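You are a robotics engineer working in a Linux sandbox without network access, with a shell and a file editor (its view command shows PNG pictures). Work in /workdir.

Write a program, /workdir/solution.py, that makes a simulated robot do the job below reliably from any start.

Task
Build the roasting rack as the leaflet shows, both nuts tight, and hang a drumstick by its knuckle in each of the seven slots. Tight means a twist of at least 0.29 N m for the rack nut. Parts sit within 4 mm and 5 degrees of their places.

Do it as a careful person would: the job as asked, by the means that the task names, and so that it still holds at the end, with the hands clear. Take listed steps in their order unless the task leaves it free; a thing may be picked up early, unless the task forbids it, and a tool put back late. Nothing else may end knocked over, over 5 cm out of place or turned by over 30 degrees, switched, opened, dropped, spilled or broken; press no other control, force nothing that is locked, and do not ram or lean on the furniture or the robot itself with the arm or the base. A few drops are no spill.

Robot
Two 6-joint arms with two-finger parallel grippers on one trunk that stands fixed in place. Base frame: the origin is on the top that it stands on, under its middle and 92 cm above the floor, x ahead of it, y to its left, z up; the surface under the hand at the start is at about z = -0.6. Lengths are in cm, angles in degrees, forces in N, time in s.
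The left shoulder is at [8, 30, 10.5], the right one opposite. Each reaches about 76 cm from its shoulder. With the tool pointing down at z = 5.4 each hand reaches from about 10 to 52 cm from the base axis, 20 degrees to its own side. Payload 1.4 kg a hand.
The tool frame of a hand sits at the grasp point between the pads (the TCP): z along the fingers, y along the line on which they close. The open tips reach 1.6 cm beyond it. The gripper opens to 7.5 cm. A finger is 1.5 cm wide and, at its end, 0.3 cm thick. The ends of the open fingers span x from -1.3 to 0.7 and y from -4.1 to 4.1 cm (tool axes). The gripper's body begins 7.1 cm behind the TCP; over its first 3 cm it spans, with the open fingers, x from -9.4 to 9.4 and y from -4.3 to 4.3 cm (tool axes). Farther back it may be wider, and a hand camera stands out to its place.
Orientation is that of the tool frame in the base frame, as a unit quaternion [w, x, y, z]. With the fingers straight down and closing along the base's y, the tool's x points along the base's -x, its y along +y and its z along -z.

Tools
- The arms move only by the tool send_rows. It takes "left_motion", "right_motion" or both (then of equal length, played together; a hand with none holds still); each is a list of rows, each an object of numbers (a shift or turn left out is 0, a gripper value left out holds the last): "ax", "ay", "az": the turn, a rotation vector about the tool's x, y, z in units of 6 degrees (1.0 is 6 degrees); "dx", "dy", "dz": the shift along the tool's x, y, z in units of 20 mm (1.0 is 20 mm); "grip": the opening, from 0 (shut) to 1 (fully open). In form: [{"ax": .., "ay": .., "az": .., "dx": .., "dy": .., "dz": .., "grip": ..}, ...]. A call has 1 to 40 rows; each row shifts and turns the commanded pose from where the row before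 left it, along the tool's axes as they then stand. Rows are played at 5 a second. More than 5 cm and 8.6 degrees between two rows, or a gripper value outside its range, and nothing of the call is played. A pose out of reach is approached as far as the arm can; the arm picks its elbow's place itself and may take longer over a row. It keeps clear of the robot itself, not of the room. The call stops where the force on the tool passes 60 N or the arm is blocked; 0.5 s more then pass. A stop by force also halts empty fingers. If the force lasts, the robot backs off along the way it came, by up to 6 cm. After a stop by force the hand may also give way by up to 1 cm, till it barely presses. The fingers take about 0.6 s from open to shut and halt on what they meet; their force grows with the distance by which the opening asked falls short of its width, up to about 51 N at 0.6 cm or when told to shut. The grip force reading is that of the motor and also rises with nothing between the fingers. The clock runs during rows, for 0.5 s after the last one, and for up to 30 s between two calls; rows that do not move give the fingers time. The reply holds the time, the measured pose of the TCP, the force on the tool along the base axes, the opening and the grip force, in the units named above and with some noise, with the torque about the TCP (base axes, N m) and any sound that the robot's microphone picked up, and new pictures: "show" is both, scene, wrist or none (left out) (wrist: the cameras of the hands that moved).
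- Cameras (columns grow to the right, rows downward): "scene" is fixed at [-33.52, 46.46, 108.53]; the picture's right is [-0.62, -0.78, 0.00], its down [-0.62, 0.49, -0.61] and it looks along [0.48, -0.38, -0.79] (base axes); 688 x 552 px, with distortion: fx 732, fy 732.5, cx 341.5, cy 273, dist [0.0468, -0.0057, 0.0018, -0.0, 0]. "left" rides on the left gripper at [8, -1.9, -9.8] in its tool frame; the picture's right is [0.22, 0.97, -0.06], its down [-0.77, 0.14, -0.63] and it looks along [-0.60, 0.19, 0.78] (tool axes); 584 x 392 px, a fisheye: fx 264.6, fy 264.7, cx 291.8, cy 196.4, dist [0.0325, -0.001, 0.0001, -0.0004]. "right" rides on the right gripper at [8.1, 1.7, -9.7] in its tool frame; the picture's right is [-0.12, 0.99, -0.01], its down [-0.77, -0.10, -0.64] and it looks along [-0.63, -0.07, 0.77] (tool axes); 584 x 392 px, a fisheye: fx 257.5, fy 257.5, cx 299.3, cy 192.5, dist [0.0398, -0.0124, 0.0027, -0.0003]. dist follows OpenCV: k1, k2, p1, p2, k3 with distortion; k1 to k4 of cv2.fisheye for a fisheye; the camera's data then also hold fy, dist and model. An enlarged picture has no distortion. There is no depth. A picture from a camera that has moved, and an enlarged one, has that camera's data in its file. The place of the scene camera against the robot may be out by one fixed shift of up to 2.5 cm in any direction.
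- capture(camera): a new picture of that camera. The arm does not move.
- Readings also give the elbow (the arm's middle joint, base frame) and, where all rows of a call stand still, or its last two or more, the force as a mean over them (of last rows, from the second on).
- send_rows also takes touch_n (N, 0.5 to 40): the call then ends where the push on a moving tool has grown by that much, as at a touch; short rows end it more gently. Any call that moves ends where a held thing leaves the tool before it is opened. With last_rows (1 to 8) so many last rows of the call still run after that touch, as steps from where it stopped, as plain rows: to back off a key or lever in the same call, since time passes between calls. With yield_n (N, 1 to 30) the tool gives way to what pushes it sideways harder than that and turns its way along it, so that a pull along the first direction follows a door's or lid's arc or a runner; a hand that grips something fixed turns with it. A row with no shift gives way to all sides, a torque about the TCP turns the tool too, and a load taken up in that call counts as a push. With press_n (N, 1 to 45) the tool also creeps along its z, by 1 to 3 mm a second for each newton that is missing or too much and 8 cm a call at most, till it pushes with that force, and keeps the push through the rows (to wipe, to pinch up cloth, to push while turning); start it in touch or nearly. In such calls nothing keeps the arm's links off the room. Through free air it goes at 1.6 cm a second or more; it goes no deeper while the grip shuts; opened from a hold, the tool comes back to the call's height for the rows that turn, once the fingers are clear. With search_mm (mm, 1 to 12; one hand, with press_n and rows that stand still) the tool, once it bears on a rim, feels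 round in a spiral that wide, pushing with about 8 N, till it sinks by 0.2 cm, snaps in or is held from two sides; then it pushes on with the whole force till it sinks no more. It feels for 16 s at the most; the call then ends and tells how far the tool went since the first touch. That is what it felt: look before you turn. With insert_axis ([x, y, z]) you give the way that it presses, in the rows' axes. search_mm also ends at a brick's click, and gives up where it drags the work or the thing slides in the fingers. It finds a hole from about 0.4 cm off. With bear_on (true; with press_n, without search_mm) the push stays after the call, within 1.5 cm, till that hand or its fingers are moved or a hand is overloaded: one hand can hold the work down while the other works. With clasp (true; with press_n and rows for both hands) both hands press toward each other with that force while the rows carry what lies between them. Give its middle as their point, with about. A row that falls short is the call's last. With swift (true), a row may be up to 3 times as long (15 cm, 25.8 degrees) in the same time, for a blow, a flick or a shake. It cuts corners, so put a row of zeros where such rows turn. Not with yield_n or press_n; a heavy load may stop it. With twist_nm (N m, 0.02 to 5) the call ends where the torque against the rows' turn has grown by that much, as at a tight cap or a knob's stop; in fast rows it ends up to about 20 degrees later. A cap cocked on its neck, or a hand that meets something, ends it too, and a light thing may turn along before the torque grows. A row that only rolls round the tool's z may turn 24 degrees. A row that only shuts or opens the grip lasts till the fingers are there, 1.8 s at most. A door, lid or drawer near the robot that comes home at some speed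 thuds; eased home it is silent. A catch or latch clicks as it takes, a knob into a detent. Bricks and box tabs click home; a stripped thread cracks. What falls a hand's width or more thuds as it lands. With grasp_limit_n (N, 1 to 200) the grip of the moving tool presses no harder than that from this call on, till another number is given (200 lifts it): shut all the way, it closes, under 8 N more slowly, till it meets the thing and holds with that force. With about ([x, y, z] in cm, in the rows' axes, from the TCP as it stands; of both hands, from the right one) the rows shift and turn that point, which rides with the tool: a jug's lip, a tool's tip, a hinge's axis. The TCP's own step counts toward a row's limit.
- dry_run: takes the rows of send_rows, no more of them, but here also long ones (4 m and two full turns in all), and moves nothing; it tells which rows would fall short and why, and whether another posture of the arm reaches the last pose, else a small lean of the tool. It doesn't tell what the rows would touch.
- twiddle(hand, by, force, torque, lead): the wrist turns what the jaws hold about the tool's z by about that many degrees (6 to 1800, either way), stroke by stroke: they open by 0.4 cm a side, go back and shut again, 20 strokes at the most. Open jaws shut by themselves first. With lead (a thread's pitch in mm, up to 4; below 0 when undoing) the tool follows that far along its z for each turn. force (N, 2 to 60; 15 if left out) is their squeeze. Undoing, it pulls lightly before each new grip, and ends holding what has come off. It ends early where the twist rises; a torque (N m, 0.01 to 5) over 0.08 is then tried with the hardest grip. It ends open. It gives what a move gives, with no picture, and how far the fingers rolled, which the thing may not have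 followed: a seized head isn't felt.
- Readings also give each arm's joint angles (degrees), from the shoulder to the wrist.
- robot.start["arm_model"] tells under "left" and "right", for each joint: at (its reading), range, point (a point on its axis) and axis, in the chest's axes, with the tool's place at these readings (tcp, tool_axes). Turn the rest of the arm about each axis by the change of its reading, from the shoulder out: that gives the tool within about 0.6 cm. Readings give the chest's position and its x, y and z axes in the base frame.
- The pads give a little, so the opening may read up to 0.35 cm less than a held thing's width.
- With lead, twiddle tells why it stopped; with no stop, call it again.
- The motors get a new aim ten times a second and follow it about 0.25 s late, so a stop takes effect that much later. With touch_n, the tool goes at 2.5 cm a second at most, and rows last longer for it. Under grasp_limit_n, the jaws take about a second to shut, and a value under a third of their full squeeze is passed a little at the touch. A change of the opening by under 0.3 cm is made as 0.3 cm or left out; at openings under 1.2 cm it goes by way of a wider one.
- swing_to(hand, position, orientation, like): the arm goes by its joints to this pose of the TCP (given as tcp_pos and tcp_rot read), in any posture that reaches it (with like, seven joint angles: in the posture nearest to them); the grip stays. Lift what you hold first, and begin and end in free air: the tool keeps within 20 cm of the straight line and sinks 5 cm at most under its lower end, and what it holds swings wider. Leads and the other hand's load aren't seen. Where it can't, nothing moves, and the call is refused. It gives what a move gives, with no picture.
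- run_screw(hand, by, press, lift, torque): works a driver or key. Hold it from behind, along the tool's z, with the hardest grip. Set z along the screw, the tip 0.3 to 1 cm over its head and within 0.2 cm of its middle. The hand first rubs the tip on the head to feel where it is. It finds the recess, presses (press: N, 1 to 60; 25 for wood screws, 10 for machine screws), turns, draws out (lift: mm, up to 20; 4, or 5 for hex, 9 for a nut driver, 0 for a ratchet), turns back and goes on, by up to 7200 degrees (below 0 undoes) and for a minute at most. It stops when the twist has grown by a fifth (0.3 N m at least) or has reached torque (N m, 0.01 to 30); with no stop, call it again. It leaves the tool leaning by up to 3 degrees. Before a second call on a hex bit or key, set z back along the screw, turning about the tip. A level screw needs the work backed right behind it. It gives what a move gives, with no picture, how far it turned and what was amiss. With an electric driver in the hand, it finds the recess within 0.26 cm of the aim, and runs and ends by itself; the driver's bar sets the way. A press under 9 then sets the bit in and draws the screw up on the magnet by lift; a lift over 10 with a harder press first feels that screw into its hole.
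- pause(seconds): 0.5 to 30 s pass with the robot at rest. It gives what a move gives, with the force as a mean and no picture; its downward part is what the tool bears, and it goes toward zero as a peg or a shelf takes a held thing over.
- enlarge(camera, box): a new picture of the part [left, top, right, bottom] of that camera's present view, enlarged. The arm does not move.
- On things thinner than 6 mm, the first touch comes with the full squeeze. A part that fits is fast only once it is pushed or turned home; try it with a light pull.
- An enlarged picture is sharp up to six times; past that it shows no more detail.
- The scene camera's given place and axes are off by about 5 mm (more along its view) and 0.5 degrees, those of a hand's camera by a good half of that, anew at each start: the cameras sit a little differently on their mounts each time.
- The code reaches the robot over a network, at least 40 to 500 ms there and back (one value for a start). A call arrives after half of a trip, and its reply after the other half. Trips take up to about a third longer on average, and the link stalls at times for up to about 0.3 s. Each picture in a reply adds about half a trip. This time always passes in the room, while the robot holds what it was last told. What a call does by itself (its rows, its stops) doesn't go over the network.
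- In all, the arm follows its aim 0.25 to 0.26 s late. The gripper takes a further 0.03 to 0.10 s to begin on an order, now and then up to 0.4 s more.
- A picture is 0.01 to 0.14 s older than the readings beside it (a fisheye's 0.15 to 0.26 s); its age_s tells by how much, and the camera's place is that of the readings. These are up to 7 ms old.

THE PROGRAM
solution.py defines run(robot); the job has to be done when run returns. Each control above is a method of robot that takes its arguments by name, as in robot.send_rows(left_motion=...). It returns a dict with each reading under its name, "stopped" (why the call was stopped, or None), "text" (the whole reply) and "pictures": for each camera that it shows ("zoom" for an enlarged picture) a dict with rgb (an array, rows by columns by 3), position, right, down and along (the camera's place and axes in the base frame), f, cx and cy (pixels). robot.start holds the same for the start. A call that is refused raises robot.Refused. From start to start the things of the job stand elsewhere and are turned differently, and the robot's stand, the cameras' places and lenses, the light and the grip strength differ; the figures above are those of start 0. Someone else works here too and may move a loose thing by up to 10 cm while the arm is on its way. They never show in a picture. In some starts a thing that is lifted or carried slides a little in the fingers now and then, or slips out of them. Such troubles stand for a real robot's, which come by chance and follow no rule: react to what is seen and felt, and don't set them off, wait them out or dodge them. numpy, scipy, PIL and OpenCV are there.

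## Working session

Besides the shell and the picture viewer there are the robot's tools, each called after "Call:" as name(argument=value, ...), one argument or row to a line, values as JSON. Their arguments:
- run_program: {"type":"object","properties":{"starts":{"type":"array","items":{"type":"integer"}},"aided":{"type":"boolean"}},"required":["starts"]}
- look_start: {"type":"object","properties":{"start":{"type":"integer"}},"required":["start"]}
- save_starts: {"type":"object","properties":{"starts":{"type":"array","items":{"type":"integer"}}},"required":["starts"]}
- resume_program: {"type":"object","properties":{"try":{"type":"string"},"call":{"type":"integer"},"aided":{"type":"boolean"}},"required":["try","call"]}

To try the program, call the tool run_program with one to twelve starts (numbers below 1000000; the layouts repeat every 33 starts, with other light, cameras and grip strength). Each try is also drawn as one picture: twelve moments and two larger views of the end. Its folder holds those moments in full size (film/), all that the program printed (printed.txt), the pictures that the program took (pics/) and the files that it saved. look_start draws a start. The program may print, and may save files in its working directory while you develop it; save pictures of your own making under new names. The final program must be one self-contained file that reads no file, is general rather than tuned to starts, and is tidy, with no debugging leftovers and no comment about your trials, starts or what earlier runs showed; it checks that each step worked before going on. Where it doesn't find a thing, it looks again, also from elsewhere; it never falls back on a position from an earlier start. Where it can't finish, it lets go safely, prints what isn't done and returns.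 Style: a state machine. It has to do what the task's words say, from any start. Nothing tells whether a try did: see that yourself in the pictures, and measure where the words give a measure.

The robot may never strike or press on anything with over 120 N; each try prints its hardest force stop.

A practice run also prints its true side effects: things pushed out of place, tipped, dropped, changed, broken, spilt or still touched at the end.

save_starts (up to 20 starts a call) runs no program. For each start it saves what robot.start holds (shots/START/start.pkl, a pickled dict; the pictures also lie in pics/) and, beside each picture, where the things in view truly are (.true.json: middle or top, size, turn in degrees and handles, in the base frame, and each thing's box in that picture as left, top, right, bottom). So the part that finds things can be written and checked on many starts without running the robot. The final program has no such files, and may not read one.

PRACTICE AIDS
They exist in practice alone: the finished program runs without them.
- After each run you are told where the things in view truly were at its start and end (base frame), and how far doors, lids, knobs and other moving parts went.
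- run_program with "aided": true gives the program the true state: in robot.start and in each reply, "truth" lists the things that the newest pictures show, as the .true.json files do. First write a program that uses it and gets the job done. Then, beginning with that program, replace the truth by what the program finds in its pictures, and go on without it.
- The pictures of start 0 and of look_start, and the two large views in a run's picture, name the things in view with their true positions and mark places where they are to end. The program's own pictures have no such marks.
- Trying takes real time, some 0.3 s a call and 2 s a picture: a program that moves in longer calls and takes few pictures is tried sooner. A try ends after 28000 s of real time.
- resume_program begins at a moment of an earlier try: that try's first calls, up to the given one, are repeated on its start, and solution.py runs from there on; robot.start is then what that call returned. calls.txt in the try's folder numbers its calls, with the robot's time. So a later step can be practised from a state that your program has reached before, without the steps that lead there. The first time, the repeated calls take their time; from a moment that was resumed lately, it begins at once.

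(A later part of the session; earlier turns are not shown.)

```bash
cd /workdir && cat src/kin.py src/arm.py src/fit.py
```

```text
import collections
import contextlib
import math

import cv2
import numpy as np
from scipy import linalg, ndimage, optimize, spatial
from scipy.spatial.transform import Rotation

# ---------------------------------------------------------------- geometry
X, Y, Z = np.eye(3)
DOWN = np.diag([-1.0, 1.0, -1.0])


def norm(v):
    return np.linalg.norm(v, axis=-1)


def unit(v):
    return np.asarray(v, float) / np.maximum(norm(v), 1e-12)[..., None]


def turn(axis, angle=1.0):
    """Rotation matrices of the rotation vectors axis * angle, in degrees."""
    w = np.radians(np.asarray(axis, float) * np.asarray(angle, float)[..., None])
    return Rotation.from_rotvec(w.reshape(-1, 3)).as_matrix().reshape(w.shape + (3,))


def turn_of(R):
    return np.degrees(Rotation.from_matrix(R[..., :3, :3]).as_rotvec())


def pose(R=np.eye(3), p=(0, 0, 0)):
    T = np.zeros(np.broadcast_shapes(R.shape[:-2], np.shape(p)[:-1]) + (4, 4))
    T[..., :3, :3], T[..., :3, 3], T[..., 3, 3] = R[..., :3, :3], p, 1
    return T


def inv(T):
    return np.linalg.inv(T)


def apply(T, points):
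    return np.asarray(points, float) @ T[:3, :3].T + T[:3, 3]


def shifted(T, d):
    return pose(T, T[..., :3, 3] + d)


def wrap(angle, period=360.0):
    return (angle + period / 2) % period - period / 2


def heading(v):
    return np.degrees(np.arctan2(v[..., 1], v[..., 0]))


def combinations(*values):
    """Every combination of the given values, as one flat array for each."""
    return [a.ravel() for a in np.meshgrid(*values, indexing="ij")]


def line(A, B, step=1.0, step_deg=5.0):
    """Poses from A, which is left out, straight to B."""
    w, d = turn_of(inv(A) @ B), B[:3, 3] - A[:3, 3]
    shares = np.linspace(0, 1, 1 + max(1, math.ceil(norm(d) / step), math.ceil(norm(w) / step_deg)))[1:]
    return pose(A[:3, :3] @ turn(w, shares), A[:3, 3] + d * shares[:, None])


# -------------------------------------------------------------- kinematics
UPPER, FORE, FORE_RISE = 26.4, math.hypot(24.5, 6.0), math.atan2(6.0, 24.5)
WRIST_DROP, WRIST_TO_TCP = 7.4, np.array([4.4, 0.0, 16.63])
JOINT_AXES = (2, 1, 1, 1, 0, 2)
SIDE = {"left": 1.0, "right": -1.0}
LOW = np.array([-145.0, -50.0, 28.0, -88.0, -88.0, -118.0])
HIGH = np.array([145.0, 115.0, 160.0, 88.0, 88.0, 118.0])


def foot(hand):
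    return np.array([6.0, 30.0 * SIDE[hand], 10.5])


def chain(hand, q):
    """Frames at the six joints and the tool, for angles (azimuth, shoulder, elbow, pitch, sway, roll)."""
    angles = np.radians(np.asarray(q) - (0, 0, 90, 90, 0, 0))
    offsets = (foot(hand), (2, 0, 0), (0, 0, UPPER), (24.5, 0, 6), (0, 0, -WRIST_DROP), (0, 0, 0))
    T, frames = np.eye(4), []
    for k, (offset, axis) in enumerate(zip(offsets, JOINT_AXES)):
        step = np.zeros(angles.shape[:-1] + (4, 4)) + pose(p=offset)
        a, b, sine = (axis + 1) % 3, (axis + 2) % 3, np.sin(angles[..., k])
        step[..., a, a] = step[..., b, b] = np.cos(angles[..., k])
        step[..., b, a], step[..., a, b] = sine, -sine
        T = T @ step
        frames.append(T)
    return frames + [T @ pose(DOWN, DOWN @ WRIST_TO_TCP)]


def forward(hand, q):
    return chain(hand, q)[-1]


def inverse(hand, T):
    """Joint angles for tool poses, whatever the limits; not a number beyond the arm's length."""
    w = T[..., :3, 3] - T[..., :3, :3] @ WRIST_TO_TCP - foot(hand)
    M = turn(Z, -heading(w)) @ T[..., :3, :3] @ DOWN
    pitch = np.arctan2(M[..., 0, 2], M[..., 2, 2])
    sway, roll = -np.arcsin(np.clip(M[..., 1, 2], -1, 1)), np.arctan2(M[..., 1, 0], M[..., 1, 1])
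    r, h = norm(w[..., :2]) - 2 + WRIST_DROP * np.sin(pitch), w[..., 2] + WRIST_DROP * np.cos(pitch)
    cosine = (r * r + h * h - UPPER ** 2 - FORE ** 2) / (2 * UPPER * FORE)
    bend = np.arccos(np.where(abs(cosine) < 0.985, cosine, np.nan))
    shoulder, elbow = np.arctan2(r, h) - np.arctan2(FORE * np.sin(bend), UPPER + FORE * cosine), bend + FORE_RISE
    return np.degrees(np.stack([np.radians(heading(w)), shoulder, elbow, pitch + math.pi - shoulder - elbow, sway, roll], -1))


def slack(q):
    """Degrees left to the nearest joint limit; below zero where the angles are out of reach."""
    return np.nan_to_num(np.minimum(q - LOW, HIGH - q).min(-1), nan=-90.0)


def read_pose(reply, hand):
    w, x, y, z = reply[hand + "_tcp_rot"]
    return pose(Rotation.from_quat([x, y, z, w]).as_matrix(), reply[hand + "_tcp_pos"])


# --------------------------------------------------------------------- arms
class Trouble(Exception):
    """A step did not go as planned."""


FULL_OPENING = 7.5
FRICTION = np.array([0.15, 0.55, 0.52, 0.35, 0.3, 0.27])
FINGER_BALLS = np.array([(x, y, z, r) for y, z, r, xs in (
    (0.15, 1.2, 0.4, (-0.6, 0.3)), (0.45, 0, 0.55, (-1.3, 0.2)), (0.85, -1.5, 0.9, (-2.7, -1.4, -0.1)),
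    (1.4, -3.3, 1.4, (-4.4, -2.5, -0.6)), (1.8, -5.3, 1.8, (-7, -4, -1))) for x in xs])
HAND_BALLS = np.array([(*p, 1.9) for p in ring(3.3, 7, (-4.4, 0, -8))] + [(-4.4, 0, z, 3.3) for z in (-10, -14, -18)])
N_HAND_BALLS = 2 * len(FINGER_BALLS) + len(HAND_BALLS) + 3
LINK_BALLS = {1: np.array([(0, 0, z, 4.5) for z in (17, 24)]),
              2: np.array([(x, 0, 5.5, 4.2) for x in (2, 8, 14, 20, 24.5)]),
              3: np.array([(0, 0, -6, 4.5), (4, 0, -6, 4.0), (-4, 0, -6, 4.0)])}
WIDE = (0, -0.85), 1.1


def dangle(tool, hold):
    """The pose into which a drumstick swings when its knuckle is held lightly."""
    y, knuckle = tool[..., :3, 1], (tool @ hold @ (0, 0, KNUCKLE_MIDDLE, 1))[..., :3]
    x = unit(np.cross(y, Z))
    return pose(np.stack([x, y, np.cross(x, y)], -1), knuckle - KNUCKLE_MIDDLE * np.cross(x, y))


class Arm:
    """One arm. Its joint angles are those of the motors; its poses are the true ones."""

    def __init__(self, robot, hand, calibration):
        self.robot, self.hand, self.calibration = robot, hand, calibration
        self.lens, self.reply = robot.start["pictures"][hand], robot.start
        self.aim = self.sent = self.q
        self.span, self.squeeze, self.sag, self.play = FULL_OPENING, 200, np.zeros(6), np.zeros(6)
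        self.load = self.hold = self.lift = self.wide = None

    @property
    def q(self):
        return inverse(self.hand, read_pose(self.reply, self.hand))

    @property
    def opening(self):
        return self.reply[self.hand + "_opening"]

    @property
    def force(self):
        return np.array(self.reply.get(self.hand + "_mean force") or self.reply[self.hand + "_wrist_force"])

    @property
    def torque(self):
        return np.array(self.reply[self.hand + "_ft_torque"])

    def tool(self, q=None):
        """The tool's pose at these angles, or where it stands."""
        q = self.q if q is None else q
        true = q + self.calibration.offset(self.hand, q) + self.play
        return shifted(forward(self.hand, true), self.calibration.stand(self.hand))

    def angles(self, poses):
        q = inverse(self.hand, shifted(poses, -self.calibration.stand(self.hand))) - self.play
        return q - self.calibration.offset(self.hand, q - self.calibration.offset(self.hand, q))

    def nearest(self, poses, give=15):
        """Joint angles along poses; at a joint's limit the tool keeps its place and turns by up to so many degrees."""
        def misfit(q, target):
            off = inv(target) @ self.tool(q)
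            return np.r_[60 * off[:3, 3], turn_of(off) * (1.4, 1, 1)]

        path = np.vstack([self.aim, self.angles(poses)])
        for k in np.nonzero(slack(path[1:]) < 0)[0]:
            guess = np.clip(path[k + 1] if slack(path[k + 1]) > -30 else path[k], LOW, HIGH)
            fit = optimize.least_squares(misfit, guess, bounds=(LOW, HIGH), args=(poses[k],), ftol=1e-3, max_nfev=25)
            if norm(fit.fun) > give:
                raise Trouble("a pose is out of reach")
            path[k + 1] = fit.x
        return path[1:]

    def balls(self, q, span=None):
        """Centres and radii of balls over the fingers (tips first), hand and links; with no span given also over the load."""
        load = self.load if span is None else None
        finger = FINGER_BALLS + (0, (max(self.span, self.opening) if span is None else span) / 2, 0, 0)
        eye = self.calibration.camera(self.hand)[:3, 3]
        hand = [np.stack([finger, finger * (1, -1, 1, 1)], 1).reshape(-1, 4), HAND_BALLS,
                np.c_[np.linspace(eye + (0.8, 0, -0.7), (2, 0, -12.5), 3), [1.6, 1.4, 1.4]]]
        if load:
            hand.append(np.c_[apply(self.hold, load.balls[:, :3]), load.balls[:, 3]])
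        frames, groups = chain(self.hand, q + self.calibration.offset(self.hand, q)), {6: np.vstack(hand), **LINK_BALLS}
        centres = [g[:, :3] @ frames[k][..., :3, :3].swapaxes(-1, -2) + frames[k][..., None, :3, 3] for k, g in groups.items()]
        radii = [g[:, 3] for g in groups.values()]
        if load and load.kind == "drumstick":
            hanging = dangle(frames[6], self.hold)
            centres.append(load.balls[:, :3] @ hanging[..., :3, :3].swapaxes(-1, -2) + hanging[..., None, :3, 3])
            radii.append(load.balls[:, 3])
        return np.concatenate(centres, -2) + self.calibration.stand(self.hand), np.concatenate(radii)

    def send(self, path, span=None, lead=0.0, swift=False):
        """Play a row for each of these joint angles, led by so many degrees; the first row sets the fingers' span."""
        orders = np.vstack([self.sent, np.clip(path + self.sag + lead, LOW - 1.5, HIGH + 1.5)])
        poses, longest = forward(self.hand, orders), np.array([4.8, 8.3]) * (3 if swift else 1)
        poses = np.concatenate([poses[:1]] + [line(a, b, *longest) for a, b in zip(poses, poses[1:])])
        steps = inv(poses[:-1]) @ poses[1:]
        rows = [dict(zip(("ax", "ay", "az", "dx", "dy", "dz"), map(float, r)))
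                for r in np.c_[turn_of(steps) / 6, steps[:, :3, 3] / 2]]
        if span is not None:
            self.span, rows[0]["grip"] = span, float(np.clip(span / FULL_OPENING, 0, 1))
        self.wide = None
        for first in range(0, len(rows), 40):
            self.reply = self.robot.send_rows(swift=swift, grasp_limit_n=self.squeeze,
                                              **{self.hand + "_motion": rows[first:first + 40]})
            why = self.reply["stopped"] or "out of reach" in self.reply["text"] and "the arm fell short"
            if why:
                self.start_afresh()
                raise Trouble(why)
        self.aim, self.sent = np.array(path[-1]), orders[-1]

    def start_afresh(self):
        """After a call that ended early, make the pose that is read the one from which the next rows start."""
        self.aim = self.sent = self.q
        with contextlib.suppress(self.robot.Refused):
            self.reply = self.robot.swing_to(hand=self.hand, position=self.reply[self.hand + "_tcp_pos"],
                                             orientation=self.reply[self.hand + "_tcp_rot"])

    def wait(self, rows=2):
        self.send([self.aim] * rows, lead=self.sent - self.aim - self.sag)

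    def grip(self, span, squeeze=200):
        self.squeeze = squeeze
        self.send([self.aim], span, self.sent - self.aim - self.sag)

    def sweep(self, way, speed=4.0):
        """Go through joint angles, starting and ending each stretch softly; speed in cm a row."""
        corners, path = np.vstack([self.aim, way]), []
        for a, b in zip(corners, corners[1:]):
            poses = forward(self.hand, np.linspace(a, b, 9))
            steps = inv(poses[:-1]) @ poses[1:]
            length = np.maximum(norm(steps[:, :3, 3]), norm(turn_of(steps)) / 1.8).sum()
            pace = np.minimum(np.arange(1, math.ceil(length / speed) + 3), 3.0)
            pace = np.cumsum(np.minimum(pace, pace[::-1]))
            path.append(a + np.outer(pace / pace[-1], b - a))
        self.play = np.zeros(6)
        self.send(np.vstack(path))

    def follow(self, poses, swift=False, give=15):
        """Go through poses, each joint led by what its friction holds it back."""
        path = self.nearest(np.asarray(poses), give)
        moved = path - np.vstack([[self.q] * 3, path])[:-3]
        self.send(path, lead=FRICTION * np.tanh(moved / 0.15), swift=swift)

    def slide(self, target, step=1.0, give=15):
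        self.follow(line(self.tool(self.aim), target, step), give=give)

    def creep(self, target, points=(0, 0, 0), within=0.08, tries=4):
        """Work against sag and friction until the readings put these points of the tool on the target."""
        for _ in range(tries):
            if norm((apply(self.tool(), points) - apply(target, points)) * (1, 1, 0.6)).max() < within:
                break
            self.follow([target])
            self.sag = np.clip(self.sag + 0.4 * (self.aim - self.q), -1, 1)

    def picture(self, centre, half):
        reply = self.robot.enlarge(camera=self.hand, box=zoom_box(self.lens, centre, half))
        return self.calibration.view(reply["pictures"]["zoom"], self.hand, self.opening)

    def glance(self):
        """A wide picture from where the hand stands; it also tells the joints' play."""
        if self.wide is None:
            self.wide = self.picture(*WIDE)
            self.calibration.locate(self.wide)
            self.play = self.wide.play
        return self.wide

    def look(self, points, margin=1.0):
        """A picture that is enlarged on these points."""
        wide = self.glance()
        seen = apply(inv(wide.T), np.reshape(points, (-1, 3)))
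        depth = np.maximum(seen[:, 2:], 0.45 * norm(seen)[:, None])
        lo, hi = ((seen[:, :2] - margin) / depth).min(0), ((seen[:, :2] + margin) / depth).max(0)
        hi[1] = max(hi[1], 2 * WIDE[0][1] - lo[1])
        view = self.picture((lo + hi) / 2, np.clip((hi - lo).max() / 2, 0.25, 1.4))
        self.calibration.place(view, wide.play)
        view.doubt = wide.doubt
        return view


# ------------------------------------------------------------------- shapes
# Nominal sizes; all parts share one scale, which is measured. Origins: the middle of the tray's, a post's and a
# nut's bottom, of the rail's top, and of the underside of a drumstick's knuckle. In the finished rack z is up.
TRAY_HALF, TRAY_RIM, SOCKET_X, SOCKET_TOP, SOCKET_FLOOR = np.array([14.6, 7.0]), 2.0, 12.1, 3.0, 0.45
POST_WIDTH, POST_SHOULDER, POST_LENGTH = 1.17, 13.5, 15.0
RAIL_HALF, RAIL_THICKNESS, SLOT_PITCH, SLOT_HALF, SLOT_END = np.array([13.5, 3.0]), 0.3, 5.8, 0.8, 0.9
NUT_RADIUS, NUT_HEIGHT = 1.3, 1.8
KNUCKLE_RADIUS, KNUCKLE_MIDDLE = 1.12, 0.62
DRUMSTICK_PROFILE = ((-10.4, 0), (-10.28, 0.55), (-9.8, 1.3), (-8.88, 1.8), (-7.5, 1.96), (-5.9, 1.78), (-4.1, 1.28),
                     (-2.55, 0.78), (-1.4, 0.6), (-0.7, 0.58), (0, 0.68), (0.2, 1.08), (0.6, 1.13), (1.05, 1.03),
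                     (1.22, 0.7), (1.27, 0))
SLOTS = [(SLOT_PITCH * (k - 1.5), -1) for k in range(4)] + [(SLOT_PITCH * (k - 1), 1) for k in range(3)]
# How a part's colour differs from what lies beside it, where that is known.
ANY, BRIGHTER, REDDER = (0, 0, 0), (1, 0, 0), (0, 0.4, 0.25)


def edges(a, b, first, second, sharp, cue):
    """Rows of short edge pieces: both ends, the faces' normals right and left, whether it is a crease, its cue."""
    a, b, first, second = np.broadcast_arrays(a, b, first, second)
    rows = []
    for p, q, m, n in zip(a, b, first, second):
        cuts = np.linspace(p, q, 1 + math.ceil(norm(q - p) / 0.7))
        rows += [np.r_[u, v, m, n, sharp, cue] for u, v in zip(cuts, cuts[1:])]
    return np.reshape(rows, (-1, 16))


def ring(radius, sides, centre):
    return turn(Z, (np.arange(sides) + 0.5) * 360 / sides) @ X * radius + centre


def rim(corners, cue=ANY):
    """Edges round a level face that lies to the left of the corners' way."""
    return edges(corners, np.roll(corners, -1, 0), Z, Z, 1, cue)


def lathe(profile, sides, creases=(), cue=ANY):
    """Edges of a turned body, from heights and radii that run from its bottom to its top."""
    rings = [ring(r, sides, Z * z) for z, r in profile]
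    faces = [unit(np.cross(np.roll(a + b, -1, 0) - a - b, b - a)) for a, b in zip(rings, rings[1:])]
    along = [edges(a, b, n, np.roll(n, 1, 0), sides == 4, cue) for a, b, n in zip(rings, rings[1:], faces) if abs(n[0, 2]) < 0.95]
    around = [edges(rings[k], np.roll(rings[k], -1, 0), faces[k - 1], faces[k], k in creases, cue) for k in range(1, len(faces))]
    return np.vstack(along + around)


def rail_corners():
    corners = []
    for side in (-1, 1):
        notches = [(x + dx * SLOT_HALF, y) for x, s in SLOTS if s == side
                   for dx, y in ((-1, RAIL_HALF[1]), (-1, SLOT_END), (1, SLOT_END), (1, RAIL_HALF[1]))]
        corners += [(-side * x, side * y, 0) for x, y in [RAIL_HALF * (-1, 1), *notches, RAIL_HALF]]
    return np.array(corners)


DIAGONAL = math.sqrt(0.5)
STUD_PROFILE = ((POST_SHOULDER + RAIL_THICKNESS, 0.3), (POST_LENGTH - 0.15, 0.3), (POST_LENGTH, 0.2), (POST_LENGTH, 0))
BAR = lathe([(z, r * POST_WIDTH * DIAGONAL) for z, r in ((0, 0), (0, 1), (POST_SHOULDER, 1), (POST_SHOULDER, 0))], 4, (1, 2))
SOCKET = np.vstack([rim(ring(width * DIAGONAL, 4, Z * SOCKET_TOP)[::way], BRIGHTER) for width, way in ((2.1, 1), (1.3, -1))])
OUTLINES = {
    "tray": np.vstack([SOCKET + np.r_[[x, 0, 0] * 2, np.zeros(10)] for x in (-SOCKET_X, SOCKET_X)]),
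    "post": np.vstack([np.repeat(BAR, np.where(BAR[:, 2] == BAR[:, 5], 4, 1), 0), lathe(STUD_PROFILE, 12, (2,))]),
    "rail": np.vstack([rim(rail_corners())] + [rim(ring(0.43, 10, X * x)[::-1]) for x in (-SOCKET_X, SOCKET_X)]),
    "nut": lathe(((0.48, 0), (0.48, 1.27), (NUT_HEIGHT - 0.2, 1.27), (NUT_HEIGHT, 1.16), (NUT_HEIGHT, 0)), 20, (3,)),
    "drumstick": np.vstack([lathe(DRUMSTICK_PROFILE[:9], 24, cue=REDDER), lathe(DRUMSTICK_PROFILE[8:], 16)]),
}
OUTLINES["knuckle"] = np.repeat(lathe(DRUMSTICK_PROFILE[10:], 16), 2, 0)
OUTLINES["stud"] = np.repeat(lathe(STUD_PROFILE, 12, (2,)), 2, 0)
OUTLINES["standing post"] = OUTLINES["post"][OUTLINES["post"][:, 2] > SOCKET_TOP]
OUTLINES["frame"] = np.vstack([OUTLINES["tray"]] + [OUTLINES["standing post"] + np.r_[[x, 0, SOCKET_FLOOR] * 2, np.zeros(10)]
                                                    for x in (-SOCKET_X, SOCKET_X)])


def facing_edges(outline, scale, eye):
    """The pieces of an outline that show from a point: their ends, in the part's frame like the point, and their cues."""
    ends = outline[:, :6].reshape(-1, 2, 3) * scale
    sight = eye - ends.mean(1)
    first, second = (sight * outline[:, 6:9]).sum(1) > 0, (sight * outline[:, 9:12]).sum(1) > 0
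    keep = (first != second) | (first & (outline[:, 12] > 0))
    keep &= norm(np.cross(unit(sight), unit(ends[:, 1] - ends[:, 0]))) > 0.3
    return np.where(second[:, None, None], ends, ends[:, ::-1])[keep], outline[keep, 13:]


def visible_edges(outline, T, scale, view):
    ends, cues = facing_edges(outline, scale, apply(inv(T), view.eye))
    shown = view.shows(apply(T, ends)).all(1)
    return ends[shown], cues[shown]


def edge_strength(slopes, along, cue):
    """From 0 to 1: how clearly these colour slopes make an edge that runs in the given direction."""
    u, v = along[..., :1], along[..., 1:]
    across, lengthwise = slopes[..., :3] * v - slopes[..., 3:] * u, slopes[..., :3] * u + slopes[..., 3:] * v
    contrast = np.maximum(np.where(cue.any(-1), (across * cue).sum(-1) - abs((lengthwise * cue).sum(-1)),
                                   norm(across) - 1.5 * norm(lengthwise)), 0)
    return contrast / (contrast + 0.06)


class Fit:
    """A part's pose, found by laying its outline on the edges in some views.

    The spread says how far it may lie from the guess: three shifts and three turns in the given frame.
    The support is the share of the outline that lies on an edge."""

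    def __init__(self, outline, views, guess, scale, frame, spread, scale_spread=0.0):
        self.outline, self.views, self.guess, self.frame = outline, views, guess, frame
        self.first_scale, self.spread = scale, np.maximum(np.r_[spread, scale_spread], 1e-5)
        self.T, self.scale, self.support, self.merit, self.pieces = guess, scale, 0.0, -1.0, 0
        for start in self.candidates():
            self.refine(start)

    def placed(self, x):
        return self.frame @ pose(turn(x[..., 3:6]), x[..., :3]) @ inv(self.frame) @ self.guess

    def candidates(self):
        """The guess, and the best few of many poses around it."""
        x = np.random.default_rng(0).uniform(-2, 2, (1500, 7)) * self.spread * (1, 1, 1, 1, 1, 1, 0)
        poses, score = self.placed(x), np.zeros(len(x))
        levers = norm(np.cross(apply(inv(self.frame) @ self.guess, self.outline[:, :3])[:, None], np.eye(3))).mean(0)
        reach = self.spread[:6] * np.r_[1, 1, 1, np.radians(levers)]
        coarse = float(np.clip(np.sort(reach)[-3:].mean() / 3, 0.04, 0.25))
        for view in self.views:
            ends, cue = visible_edges(self.outline, self.guess, self.scale, view)
            if len(ends):
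                every = 1 + len(ends) // 80
                uv = view.project(np.einsum("mij,nkj->mnki", poses[:, :3, :3], ends[::every]) + poses[:, None, None, :3, 3])
                slopes = view.slopes(uv.mean(2), coarse * np.median(view.magnification(apply(self.guess, ends))))
                score += edge_strength(slopes, unit(uv[:, :, 1] - uv[:, :, 0]), cue[::every]).sum(1) * every
        chosen = [np.zeros(7)]
        for k in np.argsort(-score)[:60]:
            if len(chosen) < 5 and min(norm((x[k] - c)[:6] / self.spread[:6] * reach) for c in chosen) > 2 * coarse:
                chosen.append(x[k])
        return chosen

    def matches(self, view, x, reach):
        """For each visible piece: how far off the nearest edge is, how clear it is, and how the piece moves with x."""
        T, scale = self.placed(x), self.first_scale * (1 + x[6])
        ends, cue = visible_edges(self.outline, T, scale, view)
        middle, uv = ends.mean(1), view.project(apply(T, ends))
        size, along = view.magnification(apply(T, middle)), unit(uv[:, 1] - uv[:, 0])
        if not len(ends):
            return np.zeros(0), np.zeros(0), np.zeros(0), np.zeros((0, 9))
        across, grain = along[:, ::-1] * (1, -1), 0.02 + 0.7 / size
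        offsets = np.linspace(-1, 1, 21) * (reach + 2 * grain)[:, None]
        spots = uv[:, :1] + (uv[:, 1:] - uv[:, :1]) * np.linspace(0.15, 0.85, 4)[:, None]
        spots = spots[:, None] + (offsets * size[:, None])[..., None, None] * across[:, None, None]
        strength = edge_strength(view.slopes(spots, np.median(size) * (reach / 10 + 0.01)).mean(2), along[:, None], cue[:, None])
        peaks = strength[:, 1:-1] * (strength[:, 1:-1] >= np.maximum(strength[:, :-2], strength[:, 2:]))
        n, k = np.arange(len(ends)), 1 + (peaks * np.exp(-np.linspace(-0.9, 0.9, 19) ** 2)).argmax(1)
        before, top, after = strength[n, k - 1], strength[n, k], strength[n, k + 1]
        between = np.clip(0.5 * (before - after) / np.minimum(before + after - 2 * top, -1e-9), -0.5, 0.5)
        nudges = np.diag([1e-3] * 3 + [1e-2] * 3 + [1e-4])
        moved = [view.project(apply(P, middle * (1 + d[6]))) for P, d in zip(self.placed(x + nudges), nudges)]
        J = ((moved - view.project(apply(T, middle))) * across).sum(-1).T / np.diag(nudges) / size[:, None]
        return offsets[n, k] + between * (offsets[:, 1] - offsets[:, 0]), peaks[n, k - 1], grain, np.c_[J, across]

    def refine(self, start):
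        """Draw the outline onto the edges, each view being allowed a small shift; keep the result if it is the best."""
        apart = any(norm(v.eye - self.views[0].eye) > 0.1 for v in self.views)
        spread = np.r_[self.spread, np.repeat([v.doubt if apart else 1e-4 for v in self.views], 2)]
        x = np.r_[start, np.zeros(2 * len(self.views))]
        for reach in (0.35, 0.25, 0.15, 0.08, 0.04, 0.02):
            H, g, agreement = np.diag(spread ** -2.0), -x / spread ** 2, []
            for k, view in enumerate(self.views):
                own = np.r_[:7, 7 + 2 * k, 8 + 2 * k]
                off, clarity, grain, J = self.matches(view, x[:7], reach + norm(x[own[7:]]))
                off = off - J[:, 7:] @ x[own[7:]]
                agreement.append(clarity / (1 + (off / (1.5 * grain + reach / 2)) ** 2) ** 2)
                weighted = J.T * agreement[-1] / (1.5 * grain) ** 2
                H[np.ix_(own, own)] += weighted @ J
                g[own] += weighted @ off
            x += np.linalg.solve(H, g)
        agreement = np.concatenate(agreement)
        merit = (agreement.sum() - 0.1 * ((x / spread) ** 2).sum()) / (len(agreement) + 5)
        if merit > self.merit and len(agreement):
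            self.T, self.scale, self.merit = self.placed(x[:7]), self.first_scale * (1 + x[6]), merit
            self.support, self.pieces = float((agreement > 0.2).mean()), len(agreement)


def refit(outline, views, guess, scale, frame, spread):
    """A fit near the guess or, where that is clearly better, farther from it."""
    near = Fit(outline, views, guess, scale, frame, spread)
    if near.support > 0.85:
        return near
    far = Fit(outline, views, guess, scale, frame, np.multiply(spread, 4))
    far = Fit(outline, views, far.T, scale, frame, spread)
    return far if far.support > near.support + 0.1 else near
```

```bash
cd /workdir && cat src/room.py src/plan.py src/rec.py src/dv.py
```

```text
# ----------------------------------------------------------------- the room
BOARD, UNKNOWN_HEIGHT, ELBOW_ROOM, CUPBOARD_FRONT, CUPBOARD_HEIGHT = 0.8, 23, 13, 34, 49
SPACE = np.array([(-30, -95, 0), (80, 75, 60)])
TIP_ALLOWANCE = np.repeat([1.3, 0.9, 0.5], [4, 4, 6])
# Rounded boxes that cover each part: centre, half sizes, rounding.
SOLIDS = {
    "tray": [solid for side in (-1, 1) for solid in (
        ((0, side * (TRAY_HALF[1] - 0.3), TRAY_RIM / 2), (TRAY_HALF[0] - 0.3, 0, TRAY_RIM / 2 - 0.3), 0.3),
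        ((side * (TRAY_HALF[0] - 0.3), 0, TRAY_RIM / 2), (0, TRAY_HALF[1] - 0.3, TRAY_RIM / 2 - 0.3), 0.3),
        ((side * SOCKET_X, 0, SOCKET_TOP / 2), (0.75, 0.75, SOCKET_TOP / 2 - 0.3), 0.3))],
    "post": [((0, 0, 7.4), (0, 0, 6.9), 0.7)],
    "rail": [((0, 0, -RAIL_THICKNESS / 2), (*RAIL_HALF - 0.15, 0), 0.15)],
    "nut": [((0, 0, 0.9), (0.35, 0.35, 0), 0.9)],
    "drumstick": [((0, 0, 0.4), (0, 0, 0), 1.1), ((0, 0, -2.5), (0, 0, 1.5), 0.7), ((0, 0, -7.2), (0, 0, 1.3), 1.95)],
}


class Part:
    def __init__(self, kind, T, scale):
        self.kind, self.T, self.scale = kind, T, scale
        self.seat, self.failures = None, 0
        self.balls = scale * np.array([
            (*p, r) for c, half, r in SOLIDS[kind]
            for p in c + np.transpose(combinations(*[np.linspace(-h, h, 1 + math.ceil(h)) for h in half]))])

    def at(self, *point):
        """The frame at a point of the part, given in nominal sizes."""
        return self.T @ pose(p=np.array(point) * self.scale)

    def points(self):
        return apply(self.T, self.balls[:, :3])

    def corners(self):
        return apply(self.T, OUTLINES[self.kind][:, :3] * self.scale)

    def solids(self):
        return [(self.at(*c), np.array(half) * self.scale, r * self.scale) for c, half, r in SOLIDS[self.kind]]


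def distance(solid, points):
    T, half, rounding = solid
    d = abs((points - T[:3, 3]) @ T[:3, :3]) - half
    return norm(np.maximum(d, 0)) + np.minimum(d.max(-1), 0) - rounding


class Room:
    """What the arms have to keep clear of, and ways between it."""

    def __init__(self, arms):
        self.arms, self.parts, self.random = arms, [], np.random.default_rng(0)
        self.tall, self.worked, self.field = 0, np.array([foot(hand) - X * x for hand in SIDE for x in (0, 30)]), None

    def all(self, kind):
        return [p for p in self.parts if p.kind == kind]

    def other(self, arm):
        return self.arms[arm is self.arms[0]]

    def chart(self, views):
        heights = ndimage.maximum_filter(relief(views, grid(*SPACE, 0.4, 0)), 9)
        self.tall = sample(np.float32(heights + 2 * (heights > 0)), (grid(*SPACE, 1.0, 0) - SPACE[0])[..., :2] / 0.4)

    def fence(self):
        """Map the distance to tall things, to the robot's mast and feet, and to the unknown beyond the parts' area."""
        self.worked = np.vstack([self.worked] + [p.points() for p in self.parts])
        floor, sides = grid(*SPACE, 1.0, 0), spatial.ConvexHull(self.worked[:, :2]).equations
        beyond, x, y = (floor[..., :2] @ sides[:, :2].T + sides[:, 2]).max(-1), floor[..., 0], floor[..., 1]
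        mast, feet = np.hypot(x + 3, y), np.hypot(x - foot("left")[0], abs(y) - foot("left")[1])
        heights = np.max([self.tall * (beyond > 1), UNKNOWN_HEIGHT * (beyond > ELBOW_ROOM), 99 * (mast < 5), 8 * (mast < 8),
                          15 * (feet < 6), 99 * (y > self.worked[:, 1].max() + ELBOW_ROOM - 2)], 0)
        z = np.arange(SPACE[1, 2])
        free = (z >= heights[..., None]) & ((z < CUPBOARD_HEIGHT) | (x < CUPBOARD_FRONT)[..., None])
        self.field = np.float32(ndimage.distance_transform_edt(free).swapaxes(0, 1))

    def to_surroundings(self, centres, radii):
        return ndimage.map_coordinates(self.field, np.moveaxis(centres - SPACE[0], -1, 0), order=1, mode="nearest") - radii

    def to_parts(self, centres, radii, skip):
        """The gap, up to 5 cm, between each of these balls and the parts."""
        gaps = np.full(centres.shape[:-1], 5.0)
        for solid in [s for p in self.parts if p not in skip for s in p.solids()]:
            reach = abs(solid[0][:3, :3]) @ solid[1] + solid[2] + 5 + radii[:, None]
            near = np.nonzero((abs(centres - solid[0][:3, 3]) < reach).all(-1))
            gaps[near] = np.minimum(gaps[near], distance(solid, centres[near]) - radii[near[-1]])
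        return gaps

    def overlap(self, part, T):
        return -self.to_parts(apply(T, part.balls[:, :3]), part.balls[:, 3], [part]).min()

    def room_for(self, part, T, skip):
        centres, radii = apply(T, part.balls[:, :3]), part.balls[:, 3]
        return min(self.to_parts(centres, radii, [part, *skip]).min(), self.to_surroundings(centres, radii).min())

    def gaps(self, arm, q, span=None, skip=(), alone=False):
        """For each row of joint angles the gap between each ball of the arm and all else, its own upper arm included."""
        centres, radii = arm.balls(q, span)
        gaps = np.min([self.to_parts(centres, radii, [arm.load, *skip]), self.to_surroundings(centres, radii),
                       centres[..., 2] - BOARD - radii], 0)
        upper = chain(arm.hand, q)[1]
        beside = (centres[:, :N_HAND_BALLS] - upper[:, None, :3, 3]) @ upper[:, :3, :3]
        beside[..., 2] -= np.clip(beside[..., 2], 0, UPPER)
        gaps[:, :N_HAND_BALLS] = np.minimum(gaps[:, :N_HAND_BALLS], norm(beside) - radii[:N_HAND_BALLS] - 6)
        if not alone:
            others, sizes = self.other(arm).balls(self.other(arm).aim)
            apart = (spatial.distance.cdist(centres.reshape(-1, 3), others) - sizes).min(1).reshape(gaps.shape)
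            gaps = np.minimum(gaps, apart - radii - 2)
        return gaps

    def clearance(self, arm, q, **options):
        return self.gaps(arm, q, **options).min(1)

    def comfort(self, arm, stages, span, skip):
        """From 0 (barely) to 1 (easily), or below 0: how well the arm can take each choice of pose in all its stages."""
        angles = [arm.angles(poses) for poses in stages]
        comfort = np.minimum(np.min([slack(q) for q in angles], 0) / 12, 1)
        for q in angles:
            live = comfort > 0
            if live.any():
                gaps = self.gaps(arm, q[live], span, skip, True)
                gaps[:, :len(TIP_ALLOWANCE)] += TIP_ALLOWANCE
                comfort[live] = np.minimum(comfort[live], gaps.min(1) / 1.5)
        return comfort

    def route(self, arm, goal):
        """Joint angles that lead to the goal through free air, by up to two points between."""
        ends = np.array([arm.aim, goal])
        room, weights = self.clearance(arm, ends), np.array([0.8, 0.8, 0.7, 0.5, 0.4, 0.25])

        def free(a, b):
            q = np.linspace(a, b, 3 + int(norm((b - a) * weights)))
            needed = np.minimum(2.0, (room - 0.3 + 0.1 * norm((q[:, None] - ends) * weights)).min(1))
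            return all((self.clearance(arm, q[::n]) > needed[::n]).all() for n in (5, 1))

        if free(*ends):
            return [goal]
        for spread in (12, 25, 45):
            vias = ends[0] + self.random.uniform(0, 1, (500, 1)) * (goal - ends[0]) + self.random.normal(0, spread, (500, 6))
            vias = np.clip(vias, LOW + 2, HIGH - 2)
            vias = vias[self.clearance(arm, vias) > 2.5]
            reached = [], []
            for via in vias[np.argsort(norm((vias[:, None] - ends) * weights).sum(1))[:120:2]]:
                links = [free(end, via) for end in ends]
                if all(links):
                    return [via, goal]
                if any(links):
                    reached[links.index(True)].append(via)
            for a, b in sorted(((a, b) for a in reached[0] for b in reached[1]), key=lambda p: norm(p[0] - p[1]))[:60]:
                if free(a, b):
                    return [a, b, goal]
        raise Trouble("there is no free way")

    def viewpoints(self, arm, target, side, reach):
        """Joint angles from which the camera sees the target from about that side and distance, with their faults."""
        n = 1200
        sides = unit(unit(side) + self.random.normal(0, 0.25, (n, 3)))
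        eyes = target + sides * reach * self.random.uniform(0.85, 1.4, (n, 1))
        rays = unit(np.c_[self.random.uniform(-0.3, 0.3, n), self.random.uniform(-0.75, -0.45, n), np.ones(n)])
        aimed = turn(unit(np.cross(sides, rays)), np.degrees(np.arccos(-(rays * sides).sum(1))))
        q = arm.angles(pose(turn(sides, self.random.uniform(0, 360, n)) @ aimed, eyes) @ inv(arm.calibration.camera(arm.hand)))
        q, eyes = q[slack(q) > 2], eyes[slack(q) > 2]
        if not len(q):
            return []
        faults = norm(eyes - target - unit(side) * reach) + 0.03 * norm(q - arm.aim) + 10 * bool(arm.load)
        clear = self.clearance(arm, q, alone=True) > 2.5
        return [(fault, arm, angles) for fault, angles in zip(faults[clear], q[clear])]


# ------------------------------------------------------------------- grasps
TIP, PAD_MIDDLE, PAD_HALF = 1.6, -0.15, 0.85
WIDTHS = {"post": POST_WIDTH, "rail": SLOT_PITCH - 2 * SLOT_HALF, "nut": 2 * NUT_RADIUS, "drumstick": 2 * KNUCKLE_RADIUS}
SPANS = {"post": 4.0, "rail": 5.25, "nut": 4.6, "drumstick": 4.2}
HANGING_Y, HANGING_WAY, HANGING_LAG = 1.65, ((5.5, 1.3), (2.3, 1.2), (0, 0.5), (0, 4)), 16

Plan = collections.namedtuple("Plan", "merit arm part grasp goal")


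def leaning(yaw, lean, spot, depth):
    """Tool poses that lean from straight down, the camera's side sinking, with the spot so deep between the tips."""
    R = turn(Z, yaw) @ turn(Y, -np.asarray(lean, float)) @ DOWN
    return pose(R, spot - R[..., 0] * PAD_MIDDLE - R[..., 2] * (TIP - np.asarray(depth)[..., None]))


def tip_depth(height, lean):
    """How deep a spot at this height over a floor can lie between tips that lean so far."""
    return (height - PAD_HALF * abs(np.sin(np.radians(lean)))) / np.cos(np.radians(lean))


def nut_grasps(yaw, lean, scale):
    return leaning(yaw, lean, Z * 1.15 * scale, tip_depth(1.15 * scale - 0.2, lean))


def grasps(part):
    """Tool poses in a part's frame by which it can be taken, and what speaks against each."""
    s = part.scale
    if part.kind == "post":
        yaw, lean, height = combinations(range(0, 360, 90), range(-20, 61, 10), (10.5, 12.3))
        return leaning(yaw, lean, np.outer(height, Z * s), 1.4), abs(lean - 10) / 300
    yaw, lean, tab = combinations((90, -90), range(0, 51, 10), (-1, 0, 1))
    spots = np.c_[tab * SLOT_PITCH / 2, np.where(tab, 2.35, -2.35), np.full(len(tab), -RAIL_THICKNESS / 2)]
    return leaning(yaw, lean, spots * s, tip_depth(1.1 * s, lean)), abs(lean - 25) / 200 + 0.1 * abs(tab)


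def before(part, picks):
    """Where the hand stands just before it closes in."""
    return shifted(picks, -6 * picks[..., :3, 2] if part.kind == "post" else 4.5 * Z)


def merit_of(comfort):
    """A grasp with little room counts as much worse, and one with none as hopeless."""
    return comfort - 3 * np.maximum(0.25 - comfort, 0) - 9 * (comfort <= 0)


def best_plan(plans):
    plan = max(plans, key=lambda p: p.merit)
    if plan.merit < -5:
        raise Trouble(f"no hand can move the {plan.part.kind}")
    return plan


def pick_comfort(room, arm, part, picks):
    return room.comfort(arm, [picks, before(part, picks)], SPANS[part.kind] * part.scale, [part])


def plan_carry(room, arm, part, goals, rise, start=None):
    """The grasp and the index of the goal that suit best for setting a post or the rail down from so far above."""
    if arm.load:
        holds, against, comfort = inv(arm.hold)[None], np.zeros(1), np.ones(1)
    else:
        holds, against = grasps(part)
        comfort = pick_comfort(room, arm, part, (part.T if start is None else start) @ holds)
    ends, comfort = (goals @ holds[:, None]).reshape(-1, 4, 4), np.repeat(comfort, len(goals))
    live = comfort > 0
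    there = room.comfort(arm, [ends[live], shifted(ends[live], rise * Z)], WIDTHS[part.kind] + 1, [part])
    comfort[live] = np.minimum(comfort[live], there)
    merit = merit_of(comfort.reshape(-1, len(goals))) - against[:, None]
    k, goal = np.unravel_index(merit.argmax(), merit.shape)
    return Plan(merit.max(), arm, part, holds[k], goal)


def stroke(room, arm, nut, seat, grasp):
    """The widest range of turns about a nut's axis, highest first, that the arm can make with this grasp."""
    yaws, run, best = np.arange(0, -720, -10), [], []
    poses = seat @ pose(turn(Z, yaws[:36])) @ grasp
    comfort = room.comfort(arm, [shifted(poses, Z * rise) for rise in (0.4, 2.4)], SPANS["nut"], [nut])
    for yaw, free in zip(yaws, np.tile(comfort > 0.15, 2)):
        run = run + [yaw] if free else []
        best = max(best, run, key=len)
    return (best[0], best[-1]) if best else (0, 0)


def plan_nut(room, arm, nut, seat, lean):
    """How an arm would take a nut with this lean; the goal is the grasp and the stroke with which it would turn it."""
    grasp, turns = nut_grasps(0, lean, nut.scale), pose(turn(Z, np.arange(0, 360, 15)))
    comfort, (high, low) = pick_comfort(room, arm, nut, nut.T @ turns @ grasp), stroke(room, arm, nut, seat, grasp)
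    comfort += bool(arm.load) * 99 + 0.1 * np.maximum(np.minimum(np.roll(comfort, 2), np.roll(comfort, -2)), 0)
    merit = merit_of(min(comfort.max(), 0.6, (high - low - 40) / 100)) + min(high - low, 170) / 170 - abs(lean - 15) / 100
    return Plan(merit, arm, nut, turns[comfort.argmax()] @ grasp, (grasp, high, low))


def knuckle_spot(rail, slot, out, up):
    """Where a knuckle's middle is, so far out of its slot and above the rail."""
    return rail.at(slot[0], slot[1] * (HANGING_Y + out), KNUCKLE_MIDDLE + up)[:3, 3]


def hanging_ways(room, arm, rail, slot):
    """Yaws and leans with which the hand can bring a knuckle into a slot, and the merit of each."""
    yaw, lean = combinations(np.arange(0, 360, 15), range(-20, 46, 5))
    poses = [leaning(yaw + heading(rail.T[:3, 1]), lean, knuckle_spot(rail, slot, *step), 0.8) for step in HANGING_WAY]
    merit = merit_of(np.minimum(room.comfort(arm, poses, 3.4, []), 0.6)) - 0.2 * abs(np.sin(np.radians(yaw)))
    return yaw + heading(rail.T[:3, 1]), lean, merit - abs(lean - 12) / 200


def knuckle_picks(room, arm, part):
    """Tool poses that take a lying drumstick, the leans at which it will then hang straight, and the merit of each."""
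    side, lean, roll = combinations((1, -1), range(-30, 41, 10), (0, -15, 15))
    knuckle, axis = part.at(0, 0, KNUCKLE_MIDDLE)[:3, 3], part.T[:3, 2]
    picks = pose(turn(axis, roll), knuckle) @ leaning(
        heading(np.outer(side, axis)), lean, np.zeros(3), tip_depth(1.05 * part.scale - abs(roll) / 50, lean))
    merit = merit_of(np.minimum(pick_comfort(room, arm, part, picks), 0.6)) - abs(lean) / 200 - abs(roll) / 50
    return picks, lean + side * HANGING_LAG, merit


def plan_drumstick(room, rail, slots):
    """Share the loose drumsticks out among the free slots; gives the best plan for a slot of the first open row."""
    loose = [p for p in room.all("drumstick") if p.seat is None]
    picks = {(arm, part): knuckle_picks(room, arm, part) for arm in room.arms for part in loose}
    ways = {(arm, slot): hanging_ways(room, arm, rail, slot) for arm in room.arms for slot in slots}

    def plan(arm, part, slot):
        (poses, straight, here), (_, leans, there) = picks[arm, part], ways[arm, slot]
        merit = here + (there - abs(straight[:, None] - leans) / 80).max(1) - 0.2 * part.failures
        return Plan(merit.max(), arm, part, inv(part.T) @ poses[merit.argmax()], slot)

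    table = [[max((plan(arm, part, slot) for arm in room.arms), key=lambda p: p.merit) for slot in slots] for part in loose]
    pairs = zip(*optimize.linear_sum_assignment([[p.merit for p in row] for row in table], maximize=True))
    return best_plan(table[i][j] for i, j in pairs if slots[j][1] == slots[0][1])

import pickle as _pk, time as _tm
np.set_printoptions(precision=2, suppress=True, linewidth=200)
class Rec:
    def __init__(s, robot):
        s.r = robot; s.start = robot.start; s.Refused = robot.Refused; s.log = [('start', {}, s.strip(robot.start))]
    def strip(s, r):
        o = dict(r); o['pictures'] = {c: {k: v for k, v in p.items() if k != 'rgb'} for c, p in (r.get('pictures') or {}).items()}
        return o
    def __getattr__(s, n):
        def f(**k):
            t = _tm.time(); r = getattr(s.r, n)(**k); o = s.strip(r); o['wall'] = _tm.time() - t
            s.log.append((n, k, o)); return r
        return f
    def save(s):
        _pk.dump(s.log, open('log.pkl', 'wb'))

import os as _os, traceback as _tb, sys as _sys, glob as _glob, json as _json
_out=open('out.txt','w'); _rob=None; _t0=_tm.time()
def P(*a): print('[%d]'%(len(_rob.log)-1),*['%.2f'%x if isinstance(x,float) else x for x in a],file=_out,flush=True)
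_nfit=[0]
def show(s,guess):
    _nfit[0]+=1; D=inv(s.frame)@s.T@inv(guess)@s.frame; views=s.views
    P('  fit%d'%_nfit[0],[n for n,o in OUTLINES.items() if o is s.outline][0],s.T[:3,3],'d',D[:3,3],turn_of(D),'sup',s.support,float(s.merit),s.pieces,''.join('L' if v.doubt<.1 else '-' for v in views))
    ims=[]
    for v in views[-3:]:
        im=v.rgb[...,::-1].copy()
        for e in visible_edges(s.outline,s.T,s.scale,v)[0]:
            cv2.polylines(im,[np.clip(v.project(apply(s.T,np.array([e[0]*.75+e[1]*.25,e[0]*.25+e[1]*.75])))*16,-1e6,1e6).astype(np.int32).reshape(-1,1,2)],False,(0,255,0),1,cv2.LINE_AA,4)
        ims.append(cv2.resize(im,(584,584)))
    if ims: cv2.imwrite('fit%03d.jpg'%_nfit[0],np.hstack(ims))
_refit=refit
def refit(o,v,guess,*a):
    f=_refit(o,v,guess,*a); show(f,guess); return f
def dump(o):
    if isinstance(o,Rec): return 'robot'
    if isinstance(o,type) and globals().get(o.__name__) is o: return 'class '+o.__name__
    if isinstance(o,Trouble): return 'trouble'
def checkpoint(name,J):
    V=J.__dict__.pop('views',None)
    if V: _pk.dump((J.calibration.__dict__,[v.__getstate__() for v in V],[]),open('cal.pkl','wb'))
    if name in('choose','rise','recover'): return
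    P('time',_rob.log[-1][2].get('clock'),int(_tm.time()-_t0))
    p=_pk.Pickler(open('ck_%d.pkl'%(len(_rob.log)-1+OFFSET),'wb')); p.persistent_id=dump; p.dump(J); _rob.save()
    if name==STOP: raise KeyboardInterrupt
def restore(f):
    u=_pk.Unpickler(open(f,'rb')); u.persistent_load=lambda i:_rob if i=='robot' else Trouble() if i=='trouble' else globals()[i[6:]]; return u.load()
View.__getstate__=lambda s:dict(s.__dict__,cache={})
def run(robot):
    global _rob
    _rob=robot=Rec(robot)
    try:
        if RESUME:
            J=restore('/workdir/runs/%s/ck_%d.pkl'%(RESUME,OFFSET)); st=J.state; Job.rise=lambda s:(HOOK(s) or st)
        else: J=Job(robot)
        J.run()
    except KeyboardInterrupt: pass
    except Exception: P(_tb.format_exc()); print('EXC')
    finally: robot.save()
def HOOK(J): pass
```

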